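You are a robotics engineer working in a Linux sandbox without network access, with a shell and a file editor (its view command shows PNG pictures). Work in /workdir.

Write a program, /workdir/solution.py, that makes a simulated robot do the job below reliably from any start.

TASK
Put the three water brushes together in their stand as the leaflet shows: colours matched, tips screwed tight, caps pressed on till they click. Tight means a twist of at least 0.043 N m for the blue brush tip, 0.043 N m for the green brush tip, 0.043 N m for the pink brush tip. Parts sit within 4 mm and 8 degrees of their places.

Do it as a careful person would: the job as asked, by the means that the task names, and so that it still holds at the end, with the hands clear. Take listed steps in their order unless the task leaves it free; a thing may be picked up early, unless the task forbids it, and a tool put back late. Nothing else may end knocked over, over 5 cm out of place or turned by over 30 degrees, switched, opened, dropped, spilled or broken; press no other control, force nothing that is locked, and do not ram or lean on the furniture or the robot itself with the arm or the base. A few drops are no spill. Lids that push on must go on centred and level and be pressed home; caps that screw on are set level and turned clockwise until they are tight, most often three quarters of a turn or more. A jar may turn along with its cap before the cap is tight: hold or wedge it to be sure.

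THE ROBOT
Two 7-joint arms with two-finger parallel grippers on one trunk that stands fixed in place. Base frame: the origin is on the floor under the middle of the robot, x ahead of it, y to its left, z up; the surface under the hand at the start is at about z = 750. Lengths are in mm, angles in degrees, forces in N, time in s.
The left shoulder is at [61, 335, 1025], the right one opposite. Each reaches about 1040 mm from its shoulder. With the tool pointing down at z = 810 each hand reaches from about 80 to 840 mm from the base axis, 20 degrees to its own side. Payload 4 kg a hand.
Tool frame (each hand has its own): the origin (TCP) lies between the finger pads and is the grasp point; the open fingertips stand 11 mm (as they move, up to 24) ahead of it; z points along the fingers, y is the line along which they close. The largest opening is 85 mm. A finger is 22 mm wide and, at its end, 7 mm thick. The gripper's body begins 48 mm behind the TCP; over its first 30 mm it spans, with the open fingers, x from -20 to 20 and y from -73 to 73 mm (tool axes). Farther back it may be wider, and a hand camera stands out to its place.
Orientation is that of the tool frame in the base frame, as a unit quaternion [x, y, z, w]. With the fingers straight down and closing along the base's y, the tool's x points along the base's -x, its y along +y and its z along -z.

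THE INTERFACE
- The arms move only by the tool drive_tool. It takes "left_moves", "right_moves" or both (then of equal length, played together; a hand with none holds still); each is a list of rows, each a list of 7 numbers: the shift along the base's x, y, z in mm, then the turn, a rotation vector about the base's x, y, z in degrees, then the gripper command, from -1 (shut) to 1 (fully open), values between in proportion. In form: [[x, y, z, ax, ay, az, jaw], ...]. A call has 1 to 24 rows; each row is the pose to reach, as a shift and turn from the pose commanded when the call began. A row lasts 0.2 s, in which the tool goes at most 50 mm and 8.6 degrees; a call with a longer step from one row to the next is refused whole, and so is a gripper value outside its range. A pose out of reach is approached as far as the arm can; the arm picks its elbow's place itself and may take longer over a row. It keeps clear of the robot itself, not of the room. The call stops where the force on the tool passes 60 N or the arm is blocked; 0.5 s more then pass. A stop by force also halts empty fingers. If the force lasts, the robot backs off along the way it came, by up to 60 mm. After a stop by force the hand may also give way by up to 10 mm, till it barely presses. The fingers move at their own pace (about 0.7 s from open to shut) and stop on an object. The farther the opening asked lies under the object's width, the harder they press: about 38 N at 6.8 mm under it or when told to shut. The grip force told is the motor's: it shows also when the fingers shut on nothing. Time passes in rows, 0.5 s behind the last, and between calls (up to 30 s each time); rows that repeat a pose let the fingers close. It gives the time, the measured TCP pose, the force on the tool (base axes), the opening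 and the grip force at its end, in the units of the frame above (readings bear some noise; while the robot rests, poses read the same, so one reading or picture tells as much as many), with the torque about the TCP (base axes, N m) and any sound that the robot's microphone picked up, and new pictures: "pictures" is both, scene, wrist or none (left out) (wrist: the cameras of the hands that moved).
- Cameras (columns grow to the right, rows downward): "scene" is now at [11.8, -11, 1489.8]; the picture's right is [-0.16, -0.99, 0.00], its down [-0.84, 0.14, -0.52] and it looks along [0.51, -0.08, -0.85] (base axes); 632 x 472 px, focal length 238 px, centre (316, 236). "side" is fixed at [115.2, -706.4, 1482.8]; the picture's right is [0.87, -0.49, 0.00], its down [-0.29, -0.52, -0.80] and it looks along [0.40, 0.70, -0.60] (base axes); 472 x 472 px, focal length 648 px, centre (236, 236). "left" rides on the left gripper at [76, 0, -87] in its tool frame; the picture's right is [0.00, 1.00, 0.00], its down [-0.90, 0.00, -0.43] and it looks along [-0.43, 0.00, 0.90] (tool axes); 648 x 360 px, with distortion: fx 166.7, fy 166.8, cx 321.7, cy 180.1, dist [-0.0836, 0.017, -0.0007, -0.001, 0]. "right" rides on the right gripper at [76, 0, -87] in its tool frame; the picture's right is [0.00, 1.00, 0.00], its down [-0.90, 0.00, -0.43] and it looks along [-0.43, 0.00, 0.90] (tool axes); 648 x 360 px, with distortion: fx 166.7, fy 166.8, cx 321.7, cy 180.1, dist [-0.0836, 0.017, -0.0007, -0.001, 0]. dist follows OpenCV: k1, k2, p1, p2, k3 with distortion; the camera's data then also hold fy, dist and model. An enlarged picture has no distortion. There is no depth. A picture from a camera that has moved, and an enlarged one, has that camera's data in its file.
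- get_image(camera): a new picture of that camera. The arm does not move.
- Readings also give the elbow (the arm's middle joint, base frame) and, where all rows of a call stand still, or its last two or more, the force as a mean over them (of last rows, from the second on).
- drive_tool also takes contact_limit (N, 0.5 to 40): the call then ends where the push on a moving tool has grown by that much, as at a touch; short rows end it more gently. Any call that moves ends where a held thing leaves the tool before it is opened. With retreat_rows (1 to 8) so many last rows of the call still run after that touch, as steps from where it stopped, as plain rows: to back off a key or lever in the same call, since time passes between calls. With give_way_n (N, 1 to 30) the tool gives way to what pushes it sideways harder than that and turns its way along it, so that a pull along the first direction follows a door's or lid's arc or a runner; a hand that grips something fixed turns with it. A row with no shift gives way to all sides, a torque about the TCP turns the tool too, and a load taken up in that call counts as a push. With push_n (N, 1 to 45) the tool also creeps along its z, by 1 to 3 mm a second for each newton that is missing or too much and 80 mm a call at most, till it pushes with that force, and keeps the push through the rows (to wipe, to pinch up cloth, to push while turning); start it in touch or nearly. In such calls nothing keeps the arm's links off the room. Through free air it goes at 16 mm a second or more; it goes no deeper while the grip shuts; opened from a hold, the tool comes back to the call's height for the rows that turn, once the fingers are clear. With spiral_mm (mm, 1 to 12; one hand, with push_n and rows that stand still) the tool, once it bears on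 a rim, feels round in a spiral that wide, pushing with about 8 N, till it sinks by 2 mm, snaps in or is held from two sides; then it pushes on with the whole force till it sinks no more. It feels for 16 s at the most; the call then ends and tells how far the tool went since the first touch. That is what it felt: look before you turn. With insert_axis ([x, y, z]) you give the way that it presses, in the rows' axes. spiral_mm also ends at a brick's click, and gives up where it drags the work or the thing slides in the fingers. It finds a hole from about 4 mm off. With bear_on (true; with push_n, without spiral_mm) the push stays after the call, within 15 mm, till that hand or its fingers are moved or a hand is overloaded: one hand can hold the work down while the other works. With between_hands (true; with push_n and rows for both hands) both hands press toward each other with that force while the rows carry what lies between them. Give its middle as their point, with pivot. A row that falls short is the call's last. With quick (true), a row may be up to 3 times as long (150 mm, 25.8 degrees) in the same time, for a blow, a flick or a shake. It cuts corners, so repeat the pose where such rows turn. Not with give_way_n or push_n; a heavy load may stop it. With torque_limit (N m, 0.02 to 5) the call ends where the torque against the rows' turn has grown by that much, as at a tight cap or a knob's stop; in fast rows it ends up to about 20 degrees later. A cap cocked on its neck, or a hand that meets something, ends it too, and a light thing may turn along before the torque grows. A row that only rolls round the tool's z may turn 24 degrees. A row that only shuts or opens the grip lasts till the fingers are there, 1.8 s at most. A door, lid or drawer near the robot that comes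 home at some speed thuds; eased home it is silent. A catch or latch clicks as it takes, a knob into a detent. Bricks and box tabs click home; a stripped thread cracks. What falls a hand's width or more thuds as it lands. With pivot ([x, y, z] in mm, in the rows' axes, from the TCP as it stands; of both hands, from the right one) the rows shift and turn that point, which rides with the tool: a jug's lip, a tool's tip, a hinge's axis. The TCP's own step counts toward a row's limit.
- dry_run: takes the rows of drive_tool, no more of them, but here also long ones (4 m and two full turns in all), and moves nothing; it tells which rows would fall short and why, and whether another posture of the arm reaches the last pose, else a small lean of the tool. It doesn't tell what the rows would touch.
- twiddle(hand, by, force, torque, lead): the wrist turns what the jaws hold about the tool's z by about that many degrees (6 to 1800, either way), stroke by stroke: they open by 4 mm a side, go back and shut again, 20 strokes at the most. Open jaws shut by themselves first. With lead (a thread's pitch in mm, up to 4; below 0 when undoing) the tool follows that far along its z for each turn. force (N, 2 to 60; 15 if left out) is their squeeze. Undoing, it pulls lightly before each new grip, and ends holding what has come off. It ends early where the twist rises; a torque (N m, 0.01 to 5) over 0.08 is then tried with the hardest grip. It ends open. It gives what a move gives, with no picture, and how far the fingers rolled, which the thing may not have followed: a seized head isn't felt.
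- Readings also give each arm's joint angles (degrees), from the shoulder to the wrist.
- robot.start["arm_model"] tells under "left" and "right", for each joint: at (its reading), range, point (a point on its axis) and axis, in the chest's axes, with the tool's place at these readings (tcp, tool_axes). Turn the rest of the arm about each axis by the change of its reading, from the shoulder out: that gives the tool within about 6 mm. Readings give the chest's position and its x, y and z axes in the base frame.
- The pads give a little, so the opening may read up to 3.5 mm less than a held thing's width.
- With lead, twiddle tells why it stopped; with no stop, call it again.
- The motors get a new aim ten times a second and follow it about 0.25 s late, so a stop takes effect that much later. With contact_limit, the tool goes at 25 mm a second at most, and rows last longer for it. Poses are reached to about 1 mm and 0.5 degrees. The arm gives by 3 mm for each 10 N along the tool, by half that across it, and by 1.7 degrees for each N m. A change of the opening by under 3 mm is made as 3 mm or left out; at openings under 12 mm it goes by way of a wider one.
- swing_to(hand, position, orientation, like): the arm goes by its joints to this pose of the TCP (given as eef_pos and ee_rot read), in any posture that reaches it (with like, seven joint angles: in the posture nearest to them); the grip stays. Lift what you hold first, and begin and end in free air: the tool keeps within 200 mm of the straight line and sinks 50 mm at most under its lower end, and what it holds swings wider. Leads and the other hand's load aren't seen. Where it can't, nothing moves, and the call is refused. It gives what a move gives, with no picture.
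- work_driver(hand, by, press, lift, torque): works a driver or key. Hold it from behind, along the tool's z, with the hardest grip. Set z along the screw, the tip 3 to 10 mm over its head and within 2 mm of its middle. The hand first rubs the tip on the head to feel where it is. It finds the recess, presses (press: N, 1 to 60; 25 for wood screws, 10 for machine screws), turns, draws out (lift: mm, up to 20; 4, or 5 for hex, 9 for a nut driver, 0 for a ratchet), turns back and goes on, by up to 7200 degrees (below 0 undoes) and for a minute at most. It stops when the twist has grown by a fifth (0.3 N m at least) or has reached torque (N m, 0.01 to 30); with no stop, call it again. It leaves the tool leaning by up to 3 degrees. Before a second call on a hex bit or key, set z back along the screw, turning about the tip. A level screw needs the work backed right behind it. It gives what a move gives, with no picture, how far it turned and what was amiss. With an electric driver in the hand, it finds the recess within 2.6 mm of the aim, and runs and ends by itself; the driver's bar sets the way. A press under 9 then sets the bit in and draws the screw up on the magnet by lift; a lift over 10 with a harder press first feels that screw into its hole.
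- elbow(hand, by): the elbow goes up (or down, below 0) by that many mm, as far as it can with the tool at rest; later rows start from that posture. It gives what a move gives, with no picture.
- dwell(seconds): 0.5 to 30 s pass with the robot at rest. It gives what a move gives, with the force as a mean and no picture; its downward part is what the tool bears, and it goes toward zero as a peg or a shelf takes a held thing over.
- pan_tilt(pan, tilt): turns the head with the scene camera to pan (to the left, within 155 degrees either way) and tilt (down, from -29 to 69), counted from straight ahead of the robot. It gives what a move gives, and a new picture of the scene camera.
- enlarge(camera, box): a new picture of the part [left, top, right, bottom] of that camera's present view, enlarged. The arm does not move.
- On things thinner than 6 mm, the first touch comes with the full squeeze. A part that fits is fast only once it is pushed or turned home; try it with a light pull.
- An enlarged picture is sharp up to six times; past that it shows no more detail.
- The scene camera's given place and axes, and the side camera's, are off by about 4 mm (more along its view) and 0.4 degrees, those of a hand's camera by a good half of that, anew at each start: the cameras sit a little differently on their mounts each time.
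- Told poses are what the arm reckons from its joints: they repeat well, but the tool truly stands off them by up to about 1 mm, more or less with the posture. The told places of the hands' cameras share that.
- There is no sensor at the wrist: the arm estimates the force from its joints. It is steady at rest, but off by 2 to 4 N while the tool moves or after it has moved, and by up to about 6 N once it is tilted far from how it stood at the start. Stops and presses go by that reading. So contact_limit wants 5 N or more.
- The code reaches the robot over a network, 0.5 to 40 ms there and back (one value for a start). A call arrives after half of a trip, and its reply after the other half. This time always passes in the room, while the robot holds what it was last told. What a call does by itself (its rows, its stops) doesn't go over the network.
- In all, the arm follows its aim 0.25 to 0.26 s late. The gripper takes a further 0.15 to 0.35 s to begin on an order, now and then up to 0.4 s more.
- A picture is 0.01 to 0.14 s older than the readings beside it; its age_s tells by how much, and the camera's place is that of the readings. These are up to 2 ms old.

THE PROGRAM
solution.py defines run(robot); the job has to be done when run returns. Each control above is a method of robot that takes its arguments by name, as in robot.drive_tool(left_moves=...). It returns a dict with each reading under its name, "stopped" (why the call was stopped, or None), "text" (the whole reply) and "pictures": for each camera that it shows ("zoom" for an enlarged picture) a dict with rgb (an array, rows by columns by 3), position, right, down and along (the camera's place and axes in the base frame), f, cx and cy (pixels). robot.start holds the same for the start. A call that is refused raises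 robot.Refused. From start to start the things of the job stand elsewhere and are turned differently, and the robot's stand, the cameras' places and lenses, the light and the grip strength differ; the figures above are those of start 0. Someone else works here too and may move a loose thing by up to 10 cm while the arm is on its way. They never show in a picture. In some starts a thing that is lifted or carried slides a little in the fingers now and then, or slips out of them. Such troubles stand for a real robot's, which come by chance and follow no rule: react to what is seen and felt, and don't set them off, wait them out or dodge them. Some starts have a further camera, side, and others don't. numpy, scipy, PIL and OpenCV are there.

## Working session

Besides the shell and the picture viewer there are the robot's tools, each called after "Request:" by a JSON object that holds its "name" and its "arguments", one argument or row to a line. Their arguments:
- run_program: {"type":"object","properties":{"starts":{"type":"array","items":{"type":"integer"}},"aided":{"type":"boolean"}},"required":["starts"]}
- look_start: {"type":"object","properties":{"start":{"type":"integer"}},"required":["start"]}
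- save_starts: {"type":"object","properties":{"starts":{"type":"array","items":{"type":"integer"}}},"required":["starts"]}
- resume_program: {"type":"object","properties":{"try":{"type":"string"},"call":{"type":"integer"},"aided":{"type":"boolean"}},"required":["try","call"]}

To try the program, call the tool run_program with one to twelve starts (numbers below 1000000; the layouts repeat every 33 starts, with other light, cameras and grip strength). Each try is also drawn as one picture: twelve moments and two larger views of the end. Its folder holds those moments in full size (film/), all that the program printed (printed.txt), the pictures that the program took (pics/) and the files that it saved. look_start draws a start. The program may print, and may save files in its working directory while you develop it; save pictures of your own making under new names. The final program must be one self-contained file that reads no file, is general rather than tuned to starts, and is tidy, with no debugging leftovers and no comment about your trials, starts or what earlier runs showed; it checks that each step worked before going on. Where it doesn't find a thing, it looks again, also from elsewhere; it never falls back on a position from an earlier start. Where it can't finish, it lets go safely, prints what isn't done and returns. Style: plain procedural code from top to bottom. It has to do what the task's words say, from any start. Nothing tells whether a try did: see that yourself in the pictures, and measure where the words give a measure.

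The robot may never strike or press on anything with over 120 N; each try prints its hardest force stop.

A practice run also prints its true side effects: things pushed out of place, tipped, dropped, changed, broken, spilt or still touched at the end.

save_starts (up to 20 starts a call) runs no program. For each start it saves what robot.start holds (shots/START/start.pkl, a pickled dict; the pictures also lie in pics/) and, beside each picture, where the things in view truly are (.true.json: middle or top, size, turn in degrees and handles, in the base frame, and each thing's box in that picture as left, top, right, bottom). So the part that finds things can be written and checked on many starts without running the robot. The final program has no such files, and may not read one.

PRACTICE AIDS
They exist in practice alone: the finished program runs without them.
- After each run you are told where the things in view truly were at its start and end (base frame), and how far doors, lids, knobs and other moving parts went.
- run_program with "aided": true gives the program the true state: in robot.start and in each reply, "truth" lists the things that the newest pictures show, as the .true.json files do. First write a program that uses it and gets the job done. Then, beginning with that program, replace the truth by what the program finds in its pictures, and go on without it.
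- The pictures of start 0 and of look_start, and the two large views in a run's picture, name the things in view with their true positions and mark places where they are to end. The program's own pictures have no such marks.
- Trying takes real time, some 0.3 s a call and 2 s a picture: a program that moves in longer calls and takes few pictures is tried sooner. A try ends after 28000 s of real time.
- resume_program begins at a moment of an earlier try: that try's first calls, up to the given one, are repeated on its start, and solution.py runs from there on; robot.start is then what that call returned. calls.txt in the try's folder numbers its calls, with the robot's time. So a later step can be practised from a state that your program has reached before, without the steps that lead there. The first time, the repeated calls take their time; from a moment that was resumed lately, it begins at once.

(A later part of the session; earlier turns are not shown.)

```bash
cd /workdir; cat dev/src/30_move.py dev/src/80_work.py
```

```text
# ---------------------------------------------------------------- moving

def note(job, reply):
    """Keeps the newest readings."""
    job["now"].update({name: value for name, value in reply.items() if name != "pictures"})
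    if reply.get("heard"):
        job["heard"] += " %s" % reply["heard"]
    for hand, part in job["held"].items():
        p, R = tool_pose(job, hand)
        part["p"], part["R"] = p + R @ part["grip_p"], R @ part["grip_R"]
    return reply


def joints(job, hand):
    return np.array(job["now"][hand + "_joint angles"], float)


def tool_pose(job, hand):
    now = job["now"]
    return np.array(now[hand + "_eef_pos"], float), Rotation.from_quat(now[hand + "_ee_rot"]).as_matrix()


def jaw_for(opening):
    return float(np.clip(2 * opening / FULL_OPENING - 1, -1, 1))


def set_jaw(job, hand, opening):
    """Drives the fingers to an opening and returns the opening that they reach."""
    job["jaw"][hand] = jaw_for(opening)
    note(job, job["robot"].drive_tool(**{hand + "_moves": [[0, 0, 0, 0, 0, 0, job["jaw"][hand]]]}))
    return job["now"][hand + "_width"]


def drive(job, hand, p, R=None, step=25.0, rest=0, **options):
    """Moves the tool in a straight line, by step mm a row; returns the last reply."""
    p0, R0 = job["aim"][hand]
    R = R0 if R is None else R
    shift, swing = p - p0, rotvec(R @ R0.T)
    count = int(max(norm(shift) / step, norm(swing) / 6)) + 1
    calls = -(-count // (24 - rest))
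    count = -(-count // calls)
    shares = np.minimum(np.arange(1, count + rest + 1), count)[:, None] / (count * calls)
    rows = np.c_[shares * shift, shares * swing, np.full(len(shares), job["jaw"][hand])].tolist()
    for call in range(calls):
        reply = note(job, job["robot"].drive_tool(**{hand + "_moves": rows}, **options))
        if reply["stopped"]:
            break
    at, axes = tool_pose(job, hand)
    if reply["stopped"] or norm(at - p) > 6 or norm(rotvec(axes @ R.T)) > 3:
        share = (at - p0) @ shift / max(shift @ shift, 1e-6)
        on_line = p0 + share * shift, from_rotvec(np.clip(share, 0, 1) * swing) @ R0
        close = norm(at - on_line[0]) < 2.5 and norm(rotvec(axes @ on_line[1].T)) < 1.5
        job["aim"][hand] = on_line if close else (at, axes)
    else:
        job["aim"][hand] = p, R
    return reply


def go(job, hand, p, R=None, **options):
    """A straight move that has to get there."""
    reply = drive(job, hand, p, R, **options)
    if reply["stopped"] or norm(tool_pose(job, hand)[0] - p) > 3:
        raise Setback("the %s hand did not get where it should: %s" % (hand, reply["stopped"] or "out of reach"))


def between(q0, q1, count):
    return q0[..., None, :] + np.linspace(0, 1, count)[:, None] * (q1 - q0)[..., None, :]


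def find_way(job, hand, goal, margin=18.0):
    """Postures that lead to the goal through free air, keeping the tool near its straight line."""
    arm, start, balls = job["arm"][hand], joints(job, hand), tool_balls(job, hand)
    ends = chain(arm, [start, goal])[0][:, 7]
    end_gaps = np.minimum(free_room(job, hand, [start, goal], balls) - 1.5, margin)
    straight_weight = 1.0 if job["held"].get(hand) is not None else 0.25
    random = job["random"]
    for tries, spread, stops in ((1, 0, 1), (120, 14, 2), (250, 28, 2), (400, 45, 3)):
        ways = np.repeat(between(start, goal, stops + 2)[None], tries, 0)
        ways[:, 1:-1] += spread * (random.normal(size=(tries, 1, 7)) + 0.5 * random.normal(size=(tries, stops, 7)))
        if spread:
            pulled = ways[:tries * 2 // 3, 1:-1]
            wanted = between(ends[0], ends[1], stops + 2)[1:-1] + random.uniform(0, 5 * spread, (len(pulled), 1, 1)) * UP
            pulled[:] = bring_tcp(arm, pulled.reshape(-1, 7), wanted.reshape(-1, 3)).reshape(pulled.shape)
        ways = ways[(joint_room(arm, ways[:, 1:-1]) > 2).all(1)]
        path = between(ways[:, :-1], ways[:, 1:], 6).reshape(len(ways), -1, 7)
        tcp = chain(arm, path.reshape(-1, 7))[0][:, 7].reshape(len(ways), -1, 3)
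        detour = norm(np.diff(tcp, axis=1)).sum(1) - norm(ends[1] - ends[0])
        cost = joint_travel(ways[:, :-1], ways[:, 1:]).sum(1) + straight_weight * detour
        cost += awkwardness(arm, ways[:, 1:-1].reshape(-1, 7)).reshape(len(ways), stops).sum(1)
        if not spread and straight_weight * detour.max(initial=0) > 90:
            continue
        for way in ways[np.argsort(cost)[:150]]:
            path = np.concatenate([between(a, b, int(joint_travel(a, b) / 1.5) + 2) for a, b in zip(way, way[1:])])
            needed = np.minimum(margin, np.minimum(end_gaps[0] + 0.8 * joint_travel(path, start),
                                                   end_gaps[1] + 0.8 * joint_travel(path, goal)))
            if all((free_room(job, hand, path[::n], balls) >= needed[::n]).all() for n in (7, 1)):
                return way if spread else way[[0, -1]]
    raise Setback("no free way for the %s arm" % hand)


def bring_tcp(arm, q, p):
    """Moves postures till the TCP is at p, however the tool points."""
    for _ in range(6):
        places, axes, _ = chain(arm, q)
        J = np.cross(axes, places[:, 7:] - places[:, :7])
        step = J @ np.linalg.solve(J.transpose(0, 2, 1) @ J + 400 * np.eye(3), (p - places[:, 7])[..., None])
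        q = q + np.degrees(np.clip(step[..., 0], -0.3, 0.3))
    return q


def swing(job, hand, q):
    """Goes by the joints to a posture; tells whether the arm agreed to."""
    places, _, R = chain(job["arm"][hand], q)
    try:
        reply = note(job, job["robot"].swing_to(hand=hand, position=places[0, 7].tolist(), like=q.tolist(),
                                                orientation=Rotation.from_matrix(R[0]).as_quat().tolist()))
    except job["robot"].Refused:
        return False
    job["aim"][hand] = tool_pose(job, hand) if reply["stopped"] else (places[0, 7], R[0])
    if reply["stopped"]:
        raise Setback("the %s arm was stopped on its way: %s" % (hand, reply["stopped"]))
    return True


def is_short_leg(arm, path):
    """Whether the tool bulges and sinks so little along a path that the arm takes it in one swing."""
    tcp = chain(arm, path)[0][:, 7]
    return (norm(tcp - between(tcp[0], tcp[-1], len(tcp))).max() < 80 and tcp[[0, -1], 2].min() - tcp[:, 2].min() < 25
            and np.abs(path[-1] - path[0]).max() < 150)


def swing_through(job, hand, way):
    """Follows a way of postures leg by leg, with stops at easy postures; tells whether the arm kept to it."""
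    arm = job["arm"][hand]
    for q0, q1 in zip(way, way[1:]):
        path = between(q0, q1, 21)
        while len(path) > 1:
            stops = [1] + [i for i in range(2, len(path)) if is_short_leg(arm, path[:i + 1])]
            cost = np.r_[awkwardness(arm, path[:-1]), 0] - 6 * np.arange(len(path))
            stop = next((i for i in sorted(stops, key=lambda i: cost[i])[:9:2] if swing(job, hand, path[i])), None)
            if stop is None or np.abs(joints(job, hand) - path[stop]).max() > 20:
                return False
            path = path[stop:]
    return True


def travel(job, hand, goal):
    """Takes the arm to a posture through free air."""
    for margin in (18.0, 26.0, 36.0):
        if joint_travel(joints(job, hand), goal) < 0.7 or swing_through(job, hand, find_way(job, hand, goal, margin)):
            return
        note(job, job["robot"].dwell(seconds=0.5))
    raise Setback("the %s arm did not take the way that was planned" % hand)


def best_posture(job, hand, p, R, extra_cost=0.0, margin=18.0):
    """The easiest free posture for any of the tool poses."""
    arm, p, R = job["arm"][hand], np.reshape(p, (-1, 3)), np.reshape(R, (-1, 3, 3))
    extra_cost, best, least = np.broadcast_to(extra_cost, len(p)), None, np.inf
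    for poses in np.array_split(np.argsort(extra_cost), -(-len(p) // 40)):
        if extra_cost[poses[0]] > least - 50:
            break
        which, q = postures(arm, p[poses], R[poses])
        cost = extra_cost[poses][which] + awkwardness(arm, q) + 0.4 * joint_travel(joints(job, hand), q)
        for batch in np.array_split(np.argsort(cost), len(q) // 60 + 1):
            batch = batch[cost[batch] < least]
            free = batch[free_room(job, hand, q[batch], tool_balls(job, hand)) > margin] if len(batch) else []
            if len(free):
                best, least = q[free[0]], cost[free[0]]
    if best is None:
        raise Setback("the %s arm can't reach a pose that is needed" % hand)
    return best


def park(job, hand):
    """Takes the hand to its own side, out of the other's way and out of the head's view."""
    if hand not in job["parked"]:
        p = np.tile([230.0, 560.0 * SIDE[hand], job["table_z"] + 330], (8, 1))
        job["parked"][hand] = best_posture(job, hand, p, frame(np.tile(-UP, (8, 1)), heading(np.arange(8) * 45.0)))
    if joint_travel(joints(job, hand), job["parked"][hand]) > 8:
        travel(job, hand, job["parked"][hand])


# ---------------------------------------------------------------- taking and letting go

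SQUEEZE = 4.0


def holds(job, hand, kind):
    return -SQUEEZE + 1.0 < job["now"][hand + "_width"] - WIDTHS[kind] < 3.0


def note_grip(job, hand, part):
    p, R = tool_pose(job, hand)
    part["grip_p"], part["grip_R"] = (part["p"] - p) @ R, R.T @ part["R"]


def second_look(job, part, plan, picture):
    """Takes the planned hand to over a loose part and measures the part from there; returns the job as seen there."""
    hand, kind = plan["hand"], part["kind"]
    park(job, OTHER[hand])
    set_jaw(job, hand, plan["opening"])
    travel(job, hand, plan["q"])
    pictures = [look(job, hand, middle(part), 25 + length(part) / 3)]
    if not check_stand(job, pictures):
        raise Setback("the stand has been moved")
    first = part["match"]
    second = best_guess(job | {"parts": all_but(job, [part])}, [part.copy()], pictures, 4.0, 3)["match"]
    local = fit_around(job, part, trusted([picture], 1.0) + pictures)
    if second < 0.8 * LEAST_MATCH[kind] or part["match"] < 0.85 * min(first, second):
        raise Setback("the %s has moved" % name_of(part))
    return local


def take(job, part, plan, picture):
    """Picks a part up as planned."""
    hand, kind = plan["hand"], part["kind"]
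    grip = revised_grip(second_look(job, part, plan, picture), part, plan)
    if grip["opening"] != plan["opening"]:
        set_jaw(job, hand, grip["opening"])
    job["fumbled"].append((grip["p"], grip["R"]))
    go(job, hand, grip["near"] + 30 * UP, grip["R"])
    go(job, hand, grip["near"], step=5, contact_limit=10)
    down = unit(grip["p"] - grip["near"])
    drive(job, hand, grip["p"] + (grip["bite"] < 3) * down, step=1.5, contact_limit=6)
    if (grip["p"] - tool_pose(job, hand)[0]) @ down > max(grip["bite"] - 2, 1.5):
        raise Setback("the fingers met something over the %s" % name_of(part))
    set_jaw(job, hand, WIDTHS[kind] - SQUEEZE)
    if not holds(job, hand, kind):
        raise Setback("the fingers missed the %s" % name_of(part))
    note_grip(job, hand, part)
    axis = part["grip_R"][:, 2]
    part["grip_R"] = frame(axis * [1, 0, 1], np.cross(EY, axis))
    part["grip_p"] = part["grip_p"] * [1, 0, 1]
    part["state"], job["held"][hand] = "held", part
    go(job, hand, job["aim"][hand][0] + 8 * UP, step=4)
    go(job, hand, job["aim"][hand][0] + HOVER * UP)
    job["fumbled"].pop()
    return hand


def carry(job, hand, goal):
    """Takes what a hand holds to over a goal."""
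    part = job["held"][hand]
    q, cost = placings(job, hand, part, part, goal, -1.0)
    if not len(q):
        raise Setback("the %s can't be set down as it is held" % name_of(part))
    travel(job, hand, q[np.argmin(cost + 0.4 * joint_travel(joints(job, hand), q))])
    if not holds(job, hand, part["kind"]):
        raise Setback("the %s slipped out of the fingers" % name_of(part))


def let_go(job, hand, rise, state="loose", brush=None):
    part = job["held"].pop(hand)
    part["state"], part["brush"] = state, brush
    set_jaw(job, hand, WIDTHS[part["kind"]] + LETTING_GO)
    go(job, hand, job["aim"][hand][0] + rise * UP, step=15)


def lay_aside(job, hand):
    """Lays what a hand holds on a free place of the board."""
    goal = goal_aside(job, job["held"][hand])
    carry(job, hand, goal)
    drive(job, hand, job["aim"][hand][0] - (goal["rise"] + 3) * UP, step=3, contact_limit=6)
    let_go(job, hand, goal["rise"])


def push_along(job, part, plan, picture):
    """Pushes a part to a roomier place as planned, and looks for it there."""
    hand, planned = plan["hand"], middle(part)
    second_look(job, part, plan, picture)
    p = plan["p"] + (middle(part) - planned) * [1, 1, 0]
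    go(job, hand, p + 20 * UP, plan["R"], step=8, contact_limit=10)
    drive(job, hand, p, step=2, contact_limit=6)
    if tool_pose(job, hand)[0][2] > p[2] + 4:
        raise Setback("the fingers met something beside the %s" % name_of(part))
    drive(job, hand, p + plan["stroke"], step=4, contact_limit=8)
    go(job, hand, job["aim"][hand][0] - 3 * unit(plan["stroke"]))
    go(job, hand, job["aim"][hand][0] + HOVER * UP, step=10)
    job["parts"] = all_but(job, [part])
    search_around(job, middle(part) + plan["shift"] / 2, 50 + norm(plan["shift"]) / 2)


def fumbles_at(job, part):
    """How often the fingers have failed to lift a part from where it lies."""
    return sum(norm(p - middle(part)) < 30 + length(part) / 2 for p, _ in job["fumbled"])


def move_aside(job, part, picture, or_neighbour=True):
    """Lifts a part out of a tight place, or else pushes it out, or else moves its nearest neighbour."""
    grip = plan_pick(job, part, goal_aside(job, part), MAKESHIFT)
    if grip is None or fumbles_at(job, part) > 1:
        line = part["p"] + np.linspace(0, length(part), 8)[:, None] * part["R"][:, 2]
        gaps = [(clearance(line, 0, part_solids(one)), i) for i, one in enumerate(loose(job)) if one is not part]
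        gap, nearest = min(gaps, default=(80, None))
        push = None if gap < 25 and or_neighbour else plan_push(job, part)
        if push is not None:
            return push_along(job, part, push, picture)
        if gap < 50 and or_neighbour:
            neighbour = loose(job)[nearest]
            return move_aside(job, neighbour, examine(job, neighbour), False)
    if grip is None:
        raise Setback("the fingers can't get at the %s" % name_of(part))
    lay_aside(job, take(job, part, grip, picture))


# ---------------------------------------------------------------- setting parts on

SEATED_WITHIN = {"barrel": 4.0, "tip": 1.9, "cap": 3.0}
SETTING_FORCE = {"barrel": 8.0, "tip": 5.0, "cap": 6.0}


def brush_leeway(job, brush, pictures):
    """A brush may lean a little in its socket."""
    barrel = placed(job, "barrel", brush)
    return leeway(in_stand(job, brush), pictures, barrel["p"] + 15 * UP, np.eye(3), [1.2, 1.2, 0.6], [0.8, 0.8, 1.5])


def watch(job, hand, brush):
    """Pictures of a held part and its seat, by the hand's camera and the head's."""
    part = job["held"][hand]
    p, _, entry = seat(job, part["kind"], brush)
    points = [part["p"], upper_end(part), p + entry * UP, p + (entry - 40 * (part["kind"] != "barrel")) * UP]
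    return [look(job, name, points, 45 if part["kind"] == "barrel" else 22) for name in (hand, "scene")]


def measure(job, hand, brush, pictures, earlier=(), reach=3.0):
    """Learns from pictures how a part sits in the fingers and where its seat is; tells whether that is in sight."""
    part = job["held"][hand]
    at, axes = tool_pose(job, hand)
    held = leeway([part], pictures, at + 18 * axes[:, 2], axes, [1.2, 0.4, 1.2], [1.5, 3, 1.5])
    if part["kind"] == "barrel":
        target = fixture_leeway(job, job["stand"], [*earlier, *pictures], 1.5, 0.5)
    else:
        target = brush_leeway(job, brush, [*earlier, *pictures])
    found = fit(job, [held, target], reach)["found"]
    if part["match"] < 0.6:
        found = fit(job, [held, target], 6.0, 8, 2.5)["found"]
    note_grip(job, hand, part)
    if part["match"] < 0.3:
        raise Setback("the %s is not seen in the fingers" % name_of(part))
    base = target["things"][0]
    in_sight = sum(len(seen["weights"]) for seen in found if seen["thing"] is base) > 15
    if in_sight and base["match"] < 0.25:
        raise Setback("the %s is not where it was" % name_of(base))
    return in_sight


def pose_over(job, hand, brush, height):
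    """The tool pose that has the held part upright, and square if it's a barrel, so high over its seat."""
    part = job["held"][hand]
    p, R, _ = seat(job, part["kind"], brush)
    swing = upright(part["R"][:, 2])
    if part["kind"] == "barrel":
        swing = turn(UP, (bearing(R[:, 0]) - bearing(swing @ part["R"][:, 0]) + 45) % 90 - 45) @ swing
    axes = swing @ tool_pose(job, hand)[1]
    return p + height * UP - axes @ part["grip_p"], axes


def step_aside(job, hand):
    """Moves the hand sideways and back where there is room, so that its camera sees past the fingers."""
    arm, (p, R) = job["arm"][hand], job["aim"][hand]
    side, back = unit(R[:, 1] * [1, 1, 0]), -unit(R[:, 2] * [1, 1, 0])
    places = np.array([p + way * far * side + 0.6 * far * back + 5 * UP for far in (55, 35) for way in (1, -1)])
    q, reached = follow(arm, np.tile(joints(job, hand), (4, 1)), places, np.tile(R, (4, 1, 1)))
    for place, posture in zip(places[reached], q[reached]):
        if free_room(job, hand, between(joints(job, hand), posture, 6)[1:], tool_balls(job, hand)).min() > 4:
            return go(job, hand, place)


def set_on(job, hand, brush):
    """Sets what a hand holds on its brush, or into its socket, and lets go of it."""
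    part = job["held"][hand]
    kind = part["kind"]
    for _ in range(3):
        goal = goal_on(job, kind, brush)
        carry(job, hand, goal)
        step_aside(job, hand)
        earlier = watch(job, hand, brush)
        if check_stand(job, earlier[:1]):
            break
    else:
        raise Setback("the stand does not stay in its place")
    measure(job, hand, brush, earlier, reach=5.0)
    go(job, hand, *pose_over(job, hand, brush, goal["rise"]))
    for attempt, nudge in enumerate([0 * EX, 0 * EX, 1.8 * EX, -1.8 * EX, 1.8 * EY, -1.8 * EY]):
        go(job, hand, *pose_over(job, hand, brush, goal["entry"] + 7), step=8)
        if not measure(job, hand, brush, watch(job, hand, brush), earlier):
            raise Setback("the place of the %s is out of sight" % name_of(part))
        p, R = pose_over(job, hand, brush, goal["entry"] + 4)
        go(job, hand, p + nudge, R, step=2)
        drive(job, hand, p + nudge - (goal["entry"] + 7) * UP, step=1.5 if kind == "tip" else 3,
              contact_limit=SETTING_FORCE[kind] + attempt)
        measure(job, hand, brush, watch(job, hand, brush), earlier)
        if (part["p"] - seat(job, kind, brush)[0])[2] < SEATED_WITHIN[kind]:
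            part["p"], part["R"], _ = seat(job, kind, brush)
            return let_go(job, hand, goal["rise"], "set", brush)
    raise Setback("the %s does not go into its place" % name_of(part))


# ---------------------------------------------------------------- making parts fast

TIGHT, THREAD_PITCH = 0.08, 1.0


def check_brush(job, hand, brush, least=0.3):
    """Measures a brush in a hand's camera and the head's, and checks that its last part is on it."""
    parts = sorted(in_stand(job, brush), key=lambda part: KINDS.index(part["kind"]))
    pictures = [look(job, name, [parts[0]["p"] + 40 * UP, upper_end(parts[-1])], 25) for name in (hand, "scene")]
    fit(job, [brush_leeway(job, brush, pictures)], 4.0)
    if parts[-1]["match"] < least:
        job["parts"] = all_but(job, parts[-1:])
        raise Setback("the %s is not in its place" % name_of(parts[-1]))


def look_on_brush(job, kind, brush):
    """Looks whether a part whose place isn't known sits on its brush, and if so counts it as set."""
    hand = bring_camera(job, seat(job, "barrel", brush)[0] + 90 * UP, 190)
    check_stand(job)
    p, R, _ = seat(job, kind, brush)
    job["parts"].append(thing(kind, p, R, None if kind == "cap" else brush, "set", brush))
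    with contextlib.suppress(Setback):
        check_brush(job, hand, brush, 0.55)


def come_from_above(job, brush, height, opening):
    """Brings a hand's fingertips straight down to so high over a barrel's lower end; returns the hand."""
    barrel = placed(job, "barrel", brush)
    R = frame(np.tile(-UP, (12, 1)), heading(np.arange(12) * 30.0))
    p = barrel["p"] + (height + FINGER_END) * UP
    rise = clear_height(job) + 20 + FINGER_END - p[2]
    ways = []
    for hand in HANDS:
        _, q, cost = approaches(job, hand, np.tile(p, (12, 1)), R, rise * UP, opening)
        ways += [(total, hand, one) for total, one in zip(cost + 0.5 * joint_travel(joints(job, hand), q), q)]
    if not ways:
        raise Setback("no hand can get over the %s brush" % brush)
    _, hand, q = min(ways, key=lambda way: way[0])
    park(job, OTHER[hand])
    set_jaw(job, hand, opening)
    travel(job, hand, q)
    if not check_stand(job, [look(job, hand, job["stand"]["p"], 100)]):
        raise Setback("the stand has been moved")
    check_brush(job, hand, brush)
    p = barrel["p"] + height * barrel["R"][:, 2] + FINGER_END * UP
    go(job, hand, p + rise * UP)
    drive(job, hand, p, step=4, contact_limit=8)
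    if tool_pose(job, hand)[0][2] > p[2] + 3:
        raise Setback("the fingers met something over the %s brush" % brush)
    return hand


def withdraw(job, hand):
    """Takes an empty hand straight up, clear of all that stands in the stand."""
    p = job["aim"][hand][0]
    drive(job, hand, p + max(clear_height(job) + 15 + FINGER_END - p[2], 10) * UP, step=15)


def screw_tight(job, brush):
    tip = placed(job, "tip", brush)
    hand = come_from_above(job, brush, SEATS["tip"] + 1.6, WIDTHS["tip"] + LETTING_GO)
    for _ in range(8):
        reply = note(job, job["robot"].twiddle(hand=hand, by=1260, force=15, torque=TIGHT, lead=THREAD_PITCH))
        job["aim"][hand], job["jaw"][hand] = tool_pose(job, hand), jaw_for(WIDTHS["tip"] + LETTING_GO)
        job["turned"][brush] += reply["fingers rolled"]
        if "torque" in (reply["stopped"] or "") and abs(reply["fingers rolled"]) < 40:
            break
    else:
        raise Setback("the %s does not get tight" % name_of(tip))
    if job["turned"][brush] < 270:
        raise Setback("the %s sticks before it is screwed down" % name_of(tip))
    withdraw(job, hand)
    barrel = placed(job, "barrel", brush)
    tip["p"] = barrel["p"] + (SEATS["tip"] - THREAD_TRAVEL) * barrel["R"][:, 2]
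    check_brush(job, hand, brush)


def has_clicked(job, brush):
    if "snap" in job["heard"]:
        job["clicked"].add(brush)
    return brush in job["clicked"]


def press_home(job, brush):
    cap = placed(job, "cap", brush)
    has_clicked(job, brush)
    hand = come_from_above(job, brush, SEATS["cap"] + length(cap) + 6, 0.0)
    drive(job, hand, job["aim"][hand][0] - 12 * UP, step=1.5, contact_limit=6)
    for force in (18, 28, 38, 45):
        if not has_clicked(job, brush):
            note(job, job["robot"].drive_tool(**{hand + "_moves": [[0, 0, 0, 0, 0, 0, -1]] * 8}, push_n=force))
    job["aim"][hand] = tool_pose(job, hand)
    withdraw(job, hand)
    if not has_clicked(job, brush):
        raise Setback("the cap of the %s brush did not click" % brush)
    check_brush(job, hand, brush)
```

```bash
cd /workdir; cat dev/src/90_main.py
```

```text
# ---------------------------------------------------------------- the job

TRIES = 8


def get_clear(job, hand):
    """Takes a hand up from where a step has left it; an empty one opens a little first."""
    part = job["held"].get(hand)
    if part is not None and not holds(job, hand, part["kind"]):
        job["parts"] = all_but(job, [job["held"].pop(hand)])
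    if hand not in job["held"] and 3 < job["now"][hand + "_width"] < 20:
        set_jaw(job, hand, job["now"][hand + "_width"] + LETTING_GO)
    if job["stand"] is not None and tool_pose(job, hand)[0][2] < clear_height(job) + 60:
        drive(job, hand, job["aim"][hand][0] + 60 * UP, step=10)


def put_down(job, hand):
    """Lowers what a hand holds till it rests on whatever is under it, and lets go."""
    p = job["aim"][hand][0]
    drive(job, hand, np.r_[p[:2], job["table_z"]], step=5, contact_limit=6)
    let_go(job, hand, HOVER)


def recover(job):
    """After a setback: takes the hands up and clear, and lays down what they still hold."""
    note(job, job["robot"].dwell(seconds=1.0))
    for hand in HANDS:
        for lay_down in (lay_aside, lay_aside, put_down):
            with contextlib.suppress(*job["faults"]):
                get_clear(job, hand)
                if hand in job["held"]:
                    lay_down(job, hand)
                break


def attempt(job, what, step, *arguments):
    """Does a step and tells whether it worked; if not, says why and brings the robot to a safe state."""
    try:
        step(job, *arguments)
    except job["faults"] as setback:
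        print("%s: %s." % (what, setback))
        recover(job)
        return False
    return True


def make_reachable(job, part):
    """Moves a tip or cap if the hands could no longer get at it once the barrels stand beside it."""
    picture, later = examine(job, part), finished_job(job, part["kind"])
    goal = goal_on(later, part["kind"], part["colour"] or "green")
    if plan_pick(later, part, goal, enough=150) is None:
        move_aside(job, part, picture)
    else:
        part["reachable"] = True


def clear_the_way(job):
    for _ in range(TRIES):
        stand = box(job["stand"]["p"], job["stand"]["R"], STAND_HALF)
        close = [part for part in loose(job) if part["kind"] != "barrel" and not part.get("reachable")
                 and distance(middle(part), stand) < 75]
        if close:
            attempt(job, "Clearing the way", make_reachable, close[job["random"].integers(len(close))])


def fetch(job, kind, brush):
    """Gets a part for a brush into a hand, with a grip that is good for setting it on; returns the hand."""
    for _ in range(4):
        if loose_part(job, kind, brush) is None:
            survey(job, kind, brush)
        part = loose_part(job, kind, brush)
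        picture = examine(job, part)
        plan = plan_pick(job, part, goal_on(job, kind, brush))
        if plan is not None and fumbles_at(job, part) != 3:
            return take(job, part, plan, picture)
        move_aside(job, part, picture)
    raise Setback("no good grip was found")


def do_step(job, kind, brush, again):
    """Sets a part on its brush and makes it fast."""
    job["heard"] = ""
    if again and placed(job, kind, brush) is None and (kind, None if kind == "cap" else brush) in missing(job):
        look_on_brush(job, kind, brush)
    if placed(job, kind, brush) is None:
        hand = fetch(job, kind, brush)
        set_on(job, hand, brush)
        if kind == "barrel":
            check_brush(job, hand, brush)
    if kind == "tip":
        screw_tight(job, brush)
    if kind == "cap":
        press_home(job, brush)
    placed(job, kind, brush)["state"] = "done"


def is_done(job, kind, brush):
    part = placed(job, kind, brush)
    return part is not None and part["state"] == "done"


def next_step(job, tries):
    """The first step of the leaflet that is still open and can be tried, or None."""
    def urgency(brush):
        part = loose_part(job, kind, brush)
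        return tries[kind, brush] // 2, 999 if part is None else norm(middle(part) - job["stand"]["p"])

    for i, kind in enumerate(KINDS):
        due = [brush for brush in ("green", "blue", "pink") if not is_done(job, kind, brush)
               and all(is_done(job, earlier, brush) for earlier in KINDS[:i]) and tries[kind, brush] < TRIES]
        if due:
            return kind, min(due, key=urgency)
    return None


def run(robot):
    job, tries = begin(robot), collections.Counter()
    if any(attempt(job, "Looking the work over", first_survey) for _ in range(3)):
        clear_the_way(job)
        while (step := next_step(job, tries)) is not None:
            attempt(job, "The %s of the %s brush" % step, do_step, *step, tries[step] > 0)
            tries[step] += 1
    for hand in HANDS:
        attempt(job, "Taking the %s hand away" % hand, park, hand)
    left = ["%s of the %s brush" % (kind, brush) for kind in KINDS for brush in COLOURS if not is_done(job, kind, brush)]
    print("Not done: %s." % ", ".join(left) if left else "All three brushes are together.")
```

```bash
cd /workdir; cat dev/src/70_plan.py
```

```text
# ---------------------------------------------------------------- planning grips and placings
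# A grip takes a part across its axis. Its tilt leans the hand toward the part's upper end, so that the
# hand points as far below the level once the part stands upright. Its bite is how far the pads pass the axis.
# A firm grip is good for setting a part on; a makeshift one only for getting it out of a tight place.

GRIP_SPOTS = {"barrel": (60, 52, 68, 75), "tip": (9, 12, 7), "cap": (32, 24, 40, 48, 16)}
SPARE_SPOTS = {"barrel": (40, 25, 10), "tip": (1, -4), "cap": (56, 5)}
FIRM = {"tilts": (0, 10, 20, 30, 40, 50), "rolls": (0, 8, -8, 15, -15), "flips": (1, -1), "bite": 3.0, "spare spots": False}
MAKESHIFT = {"tilts": (0, 15, -15, 30, -30, 45, -45), "rolls": (0, 5, -5, 10, -10, 17, -17, 23, -23), "flips": (1, -1),
             "bite": 1.0, "spare spots": True}
HOVER, LETTING_GO = 50.0, 11.0


def working_balls(opening):
    """The hand for work near things: tight at the fingertips, with more to spare farther back."""
    balls = hand_balls(opening, True)
    balls[:, 2] += FINGER_END - finger_end(opening)
    balls[:, 3] += np.clip(-balls[:, 2] / 20, 0, 4)
    return balls


def hand_gap(p, R, balls, solids):
    return clearance(p[:, None] + balls[:, :3] @ R.transpose(0, 2, 1), balls[:, 3], solids)


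def grip_pose(part, tilt, roll, flip, spot, bite):
    """Tool poses for arrays of grips, and the side of the part from which the pads come."""
    axis = part["R"][:, 2]
    faces = np.r_[part["R"].T[:2], -part["R"].T[:2]]
    top = faces[faces[:, 2].argmax()] if part["kind"] == "barrel" else frame(axis, UP + 1e-6 * EX)[:, 0]
    top = turn(axis, roll) @ top
    sin, cos = np.sin(np.radians(tilt)), np.cos(np.radians(tilt))
    R = frame(-cos[:, None] * top - sin[:, None] * axis, flip[:, None] * axis)
    x = np.clip(11 - np.maximum(bite, 1) / (2 * np.abs(sin) + 1e-6), 0, 11)
    pinch = np.c_[flip * np.sign(sin) * x, 0 * x, FINGER_END - (bite - (11 - x) * np.abs(sin)) / cos]
    return part["p"] + spot[:, None] * axis - np.einsum("nij,nj->ni", R, pinch), R, top


def deepest_bites(job, part, ways, balls, least):
    """For arrays of tilt, roll, flip and spot: the deepest bite that leaves the fingertips room, or -inf."""
    balls, solids, found = balls[balls[:, 2] > 0], room_solids(job, part), np.full(ways.shape[1], -np.inf)
    for bite in (8, 7, 6, 5, 4.5, 4, 3.5, 3, 2.5, 2, 1.5, 1):
        left = np.flatnonzero(np.isinf(found) & (bite >= least) & ((ways[0] == 0) | (bite > 2)))
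        if len(left):
            p, R, _ = grip_pose(part, *ways[:, left], np.full(len(left), bite))
            found[left[hand_gap(p, R, balls, solids) > np.clip(bite - 1.8, 0.4, 1.7)]] = bite
    return found


def grips(job, part, style):
    """For each way to turn the hand, the best grip that leaves it room; the best first."""
    kind, found, solids = part["kind"], {}, standing_solids(job, part)
    spots = GRIP_SPOTS[kind] + SPARE_SPOTS[kind] * style["spare spots"]
    for play, play_cost in ((6.5, 0), (4, 8), (2, 24)):
        balls = working_balls(WIDTHS[kind] + 2 * play)
        ways = combinations(style["tilts"], (0,) if kind == "barrel" else style["rolls"], style["flips"], spots)
        bite = deepest_bites(job, part, ways, balls, style["bite"])
        (tilt, roll, flip, spot), bite = ways[:, np.isfinite(bite)], bite[np.isfinite(bite)]
        p, R, top = grip_pose(part, tilt, roll, flip, spot, bite)
        gap = np.minimum(hand_gap(p, R, balls, solids), hand_gap(p + 8 * top, R, balls, solids))
        gap = np.minimum(gap, hand_gap(p, R, balls[balls[:, 2] < 0], floor_solids(job)))
        cost = (play_cost + 0.5 * np.abs(tilt - 30) + np.abs(roll) + 25 * (flip < 0) + 0.5 * np.abs(spot - spots[0])
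                + 6 * np.maximum(5.5 - bite, 0) + 20 * np.maximum(2 - bite, 0) + 7 * np.maximum(4 - gap, 0))
        for failed_p, failed_R in job["fumbled"]:
            cost += 40 * (norm(p - failed_p) < 15) * (angle_between(R[:, :, 2], failed_R[:, 2]) < 12)
        for i in np.flatnonzero(gap > 0.4):
            key = tilt[i], roll[i], flip[i]
            if key not in found or cost[i] < found[key]["cost"]:
                found[key] = {"p": p[i], "R": R[i], "near": p[i] + 8 * top[i], "opening": WIDTHS[kind] + 2 * play,
                              "tilt": tilt[i], "roll": roll[i], "flip": flip[i], "spot": spot[i], "bite": bite[i],
                              "grip_p": (part["p"] - p[i]) @ R[i], "grip_R": R[i].T @ part["R"], "cost": cost[i]}
    return sorted(found.values(), key=lambda grip: grip["cost"])


def approaches(job, hand, p, R, rise, opening):
    """Postures at p + rise from which the tool can go straight to p: (which pose, posture, cost)."""
    arm = job["arm"][hand]
    p, R = np.reshape(p, (-1, 3)), np.reshape(R, (-1, 3, 3))
    which, q = postures(arm, p + rise, R)
    if not len(q):
        return which, q, np.zeros(0)
    low, reached = follow(arm, q, p[which], R[which])
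    reached &= free_room(job, hand, low, np.array([[0, 0, -255, 42.0]]), alone=True) > 8
    reached &= free_room(job, hand, q, hand_balls(opening), alone=True) > 4
    cost = np.maximum(awkwardness(arm, q), awkwardness(arm, low)) + 2 * np.maximum(joint_travel(q, low) - 20, 0)
    return which[reached], q[reached], cost[reached]


def clear_height(job):
    """A height at which a part passes over all that stands in the stand."""
    return max([upper_end(part)[2] for part in in_stand(job)] + [job["stand"]["p"][2] + 15]) + 15


def seat(job, kind, brush):
    """The pose in which a part rests on its brush, and how far over that it begins to enter."""
    stand, barrel = job["stand"], placed(job, "barrel", brush)
    if kind == "barrel":
        return stand["p"] + stand["R"] @ SOCKETS[brush] - SOCKET_DEPTH * UP, stand["R"], SOCKET_DEPTH
    p = barrel["p"] + SEATS[kind] * barrel["R"][:, 2]
    return p, barrel["R"], (upper_end(placed(job, "tip" if kind == "cap" else "barrel", brush)) - p)[2]


def goal_on(job, kind, brush):
    """All the poses in which a part may be set on its brush."""
    p, R, entry = seat(job, kind, brush)
    R = R @ turn(UP, np.arange(0, 360, 90 if kind == "barrel" else 15))
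    return {"p": np.tile(p, (len(R), 1)), "R": R, "cost": np.zeros(len(R)), "entry": entry, "rise": clear_height(job) - p[2]}


def goal_aside(job, part):
    """Poses in which a part may be laid on the board, with room all round it."""
    x, y, direction = combinations(range(40, 260, 20), range(-160, 170, 20), range(0, 360, 30))
    centres = job["board"]["p"] + np.c_[x, y, 0 * x + WIDTHS[part["kind"]] / 2] @ job["board"]["R"].T
    axes = heading(direction)
    line = centres[:, None] + np.linspace(-0.5, 0.5, 5)[:, None] * length(part) * axes[:, None]
    tall = [solid for one in in_stand(job) for solid in part_solids(one)] + [leaflet_solid(job)]
    cost = (3 * np.maximum(50 - clearance(line, 0, standing_solids(job, part)), 0) + 0.05 * norm(centres - part["p"])
            + np.maximum(110 - norm(((centres - job["stand"]["p"]) @ job["stand"]["R"] * [1, 0.5, 0])), 0)
            + np.maximum(80 - clearance(line, 0, tall), 0) + 0.1 * angle_between(axes, -centres * [1, 1, 0]))
    best = np.concatenate([np.flatnonzero(direction == one)[np.argsort(cost[direction == one])[:2]] for one in set(direction)])
    return {"p": (centres - axes * length(part) / 2)[best], "R": frame(axes[best], UP), "cost": cost[best], "entry": None, "rise": 50.0}


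def tool_at(goal, part, grip_p, grip_R):
    """Tool poses that bring a held part to a goal's poses; one that is laid down keeps the pads level with each other."""
    R = goal["R"]
    if goal["entry"] is None:
        grip_R = frame(grip_R[:, 2], -UP)
    elif part["kind"] != "barrel":
        grip_R = frame(grip_R[:, 2], EY)
    R = R @ grip_R.T
    return goal["p"] - R @ grip_p, R


def head_view_cost(job, part, p, R, grip_p, grip_R):
    """Cost of tool poses in which the head's camera can't add to what the hand's camera sees of a held part."""
    eye, balls = job["cameras"]["scene"]["p"], hand_balls(WIDTHS[part["kind"]], True)
    line = grip_p + np.linspace(0, length(part), 8)[:, None] * grip_R[:, 2]
    cost = []
    for at, axes in zip(p, R):
        local = (eye - at) @ axes
        seen = 1 - behind_balls(local, line + 4 * unit(local - line), balls).mean()
        cost.append(40 * (1 - min(2 * seen, 1) * min(angle_between(local - grip_p, HAND_CAMERA - grip_p) / 45, 1)))
    return np.array(cost)


def placings(job, hand, part, grip, goal, least_gap):
    """Postures over a goal from which the hand can lower a part to it: (postures, their costs)."""
    grip_p, grip_R = grip["grip_p"], grip["grip_R"]
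    p, R = tool_at(goal, part, grip_p, grip_R)
    width, solids = WIDTHS[part["kind"]], standing_solids(job, part)
    balls = np.r_[working_balls(width), working_balls(width + LETTING_GO)]
    gap = hand_gap(p, R, balls, solids)
    free = (gap > least_gap) & (hand_gap(p, R, balls[balls[:, 2] < -20], floor_solids(job)) > 1)
    p, R, cost = p[free], R[free], goal["cost"][free] + 5 * np.maximum(4 - gap[free], 0)
    cost = cost + 2 * np.maximum(15 - hand_gap(p, R, balls[balls[:, 2] < -10], solids), 0)
    if goal["entry"] is not None and len(p):
        cost = cost + head_view_cost(job, part, p + (goal["entry"] + 6) * UP, R, grip_p, grip_R)
    which, q, effort = approaches(job, hand, p, R, goal["rise"] * UP, width)
    return q, cost[which] + effort


def plan_pick(job, part, goal, style=FIRM, enough=0.0):
    """The best hand, grip and posture to take a part and bring it to a goal, or None."""
    best, known = {"total": np.inf}, {}
    for grip in grips(job, part, style):
        if grip["cost"] > best["total"] - 70 or best["total"] < enough:
            break
        for hand in HANDS:
            _, q, cost = approaches(job, hand, grip["p"], grip["R"], grip["near"] - grip["p"] + HOVER * UP, grip["opening"])
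            if not len(q):
                continue
            key = hand, grip["tilt"], grip["flip"], grip["spot"]
            if key not in known:
                known[key] = placings(job, hand, part, grip, goal, 1.0)
            ends, end_cost = known[key]
            if len(ends):
                total = (grip["cost"] + cost + 0.15 * joint_travel(q, joints(job, hand))
                         + (end_cost + 0.4 * joint_travel(q[:, None], ends)).min(1))
                if total.min() < best["total"]:
                    best = grip | {"hand": hand, "q": q[total.argmin()], "total": total.min()}
    return best | {"goal": goal, "style": style} if "hand" in best else None


def revised_grip(job, part, plan):
    """The best grip that is much like the planned one, for the part as it is now seen."""
    hand, style = plan["hand"], plan["style"]
    alike = {"tilts": [tilt for tilt in style["tilts"] if abs(tilt - plan["tilt"]) <= 15], "flips": [plan["flip"]],
             "rolls": [roll for roll in style["rolls"] if abs(roll - plan["roll"]) <= 10]}
    for grip in sorted(grips(job, part, style | alike), key=lambda grip: grip["cost"] + norm(rotvec(grip["R"] @ plan["R"].T))):
        q, reached = follow(job["arm"][hand], joints(job, hand), grip["p"], grip["R"], 8)
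        if reached[0] and len(placings(job, hand, part, grip, plan["goal"], 0.4)[0]):
            return grip
    raise Setback("the fingers have no room at the %s" % name_of(part))


def side_solids(job, part):
    """What a lying part, and the fingers beside it, can run into."""
    on_table = floor_height(job, middle(part)) < job["board"]["p"][2] - 1
    return standing_solids(job, part) + floor_solids(job)[1:] * int(on_table)


def roomier_places(job, part, axis):
    """Shifts, roughly along its axis, after which the hand would have more room at a lying part; and the gains."""
    kind, solids = part["kind"], side_solids(job, part)
    far, angle = combinations((0, 30, -30, 55, -55, 85, -85, 120, -120, 160, -160), (0, 4, -4, 8, -8, 13, -13))
    shifts = far[:, None] * (turn(UP, angle) @ axis)
    p, R, _ = grip_pose(part, *combinations((0, 20, -20), (0, 10, -10), (1,), GRIP_SPOTS[kind][:2], (3,)))
    room = np.array([np.minimum(hand_gap(p + shift, R, working_balls(WIDTHS[kind] + 8), solids), 4).mean() for shift in shifts])
    line = part["p"] + np.linspace(5, length(part) - 5, 8)[:, None] * part["R"][:, 2]
    gaps = clearance(line + np.linspace(0, 1, 16)[:, None, None, None] * shifts[:, None], WIDTHS[kind] / 2, solids)
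    keep = (gaps.min(0) > min(gaps[0, 0], 2) - 1) & (room > room[0] + 0.5)
    keep &= BODY_MIDDLES[kind] * np.abs(np.tan(np.radians(angle))) < WIDTHS[kind] / 2 - 2
    x, y, _ = ((middle(part) + shifts - job["board"]["p"]) @ job["board"]["R"]).T
    keep &= (x > np.minimum(x[0], 12 - TABLE_RIM)) & (np.abs(y) < max(abs(y[0]), BOARD_WIDTH / 2 + 70))
    gains = 12 * (room - room[0]) - 0.15 * np.abs(far) - 25 * (kind == "tip") * (far < 0)
    return sorted(zip(shifts[keep], gains[keep]), key=lambda place: -place[1])


def plan_push(job, part):
    """How to push a part by one of its ends to a roomier place with the shut fingers, or None."""
    kind, axis = part["kind"], unit(part["R"][:, 2] * [1, 1, 0] + 1e-6)
    side, balls, solids, ways = np.cross(UP, axis), working_balls(0.0), room_solids(job, part), []
    tilt, roll, spin, lead = combinations((0, 15, -15, 30, -30), (0, 15, -15), (0, 90, 180, 270), range(-9, 10, 3))
    R, wide = turn(axis, roll) @ turn(side, tilt) @ frame(-UP, axis) @ turn(UP, spin), np.where(spin % 180, 11, 7)
    spots = (balls[:, :3] - FINGER_END * UP) @ R.transpose(0, 2, 1)
    lows = spots[..., 2] - balls[:, 3]
    for shift, gain in roomier_places(job, part, axis)[:12]:
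        way, end = (axis, part["p"]) if shift @ axis > 0 else (-axis, upper_end(part))
        back = np.where(lows < lows.min(1, keepdims=True) + WIDTHS[kind], spots @ way + balls[:, 3], 0).max(1) + 5
        start = end - back[:, None] * way + lead[:, None] * side - FINGER_END * R[:, :, 2]
        start[:, 2] += floor_height(job, end + 3 * UP) + 2.5 - lows.min(1) - end[2]
        off_middle = np.abs(lead + BODY_MIDDLES[kind] * (shift @ side) / (shift @ way))
        left, gap = np.flatnonzero(np.abs(lead) < wide), np.full(len(R), 2.4)
        for step in [12 * UP, *np.linspace(0, 1, 9)[:, None] * (shift + 5 * way)]:
            gap[left] = np.minimum(gap[left], hand_gap(start[left] + step, R[left], balls, solids))
            left = left[gap[left] > 0.5]
        cost = (0.4 * np.abs(tilt) + 0.5 * np.abs(roll) + 2 * off_middle + 30 * (off_middle > wide - 2.5)
                - 2 * wide - 12 * gap - gain)
        ways += [(cost[i], start[i], R[i], shift + 5 * way, shift) for i in left[np.argsort(cost[left])[:60]]]
    for _, p, axes, stroke, shift in sorted(ways, key=lambda way: way[0])[:400]:
        for hand in nearer_first(job, middle(part)):
            _, q, cost = approaches(job, hand, p, axes, HOVER * UP, 0.0)
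            reached = follow(job["arm"][hand], q, p + stroke, axes, 8)[1] if len(q) else []
            if any(reached):
                return {"hand": hand, "q": q[reached][cost[reached].argmin()], "p": p, "R": axes, "opening": 0.0,
                        "stroke": stroke, "shift": shift}
    return None


def finished_job(job, kind):
    """The job as it will be while parts of this kind are set on: all earlier ones are in their places."""
    later = job | {"parts": [part for part in job["parts"] if KINDS.index(part["kind"]) >= KINDS.index(kind) or part["brush"]]}
    for earlier in KINDS[:KINDS.index(kind)]:
        for brush in COLOURS:
            if placed(later, earlier, brush) is None:
                p, R, _ = seat(later, earlier, brush)
                later["parts"].append(thing(earlier, p, R, brush, "done", brush))
    return later
```

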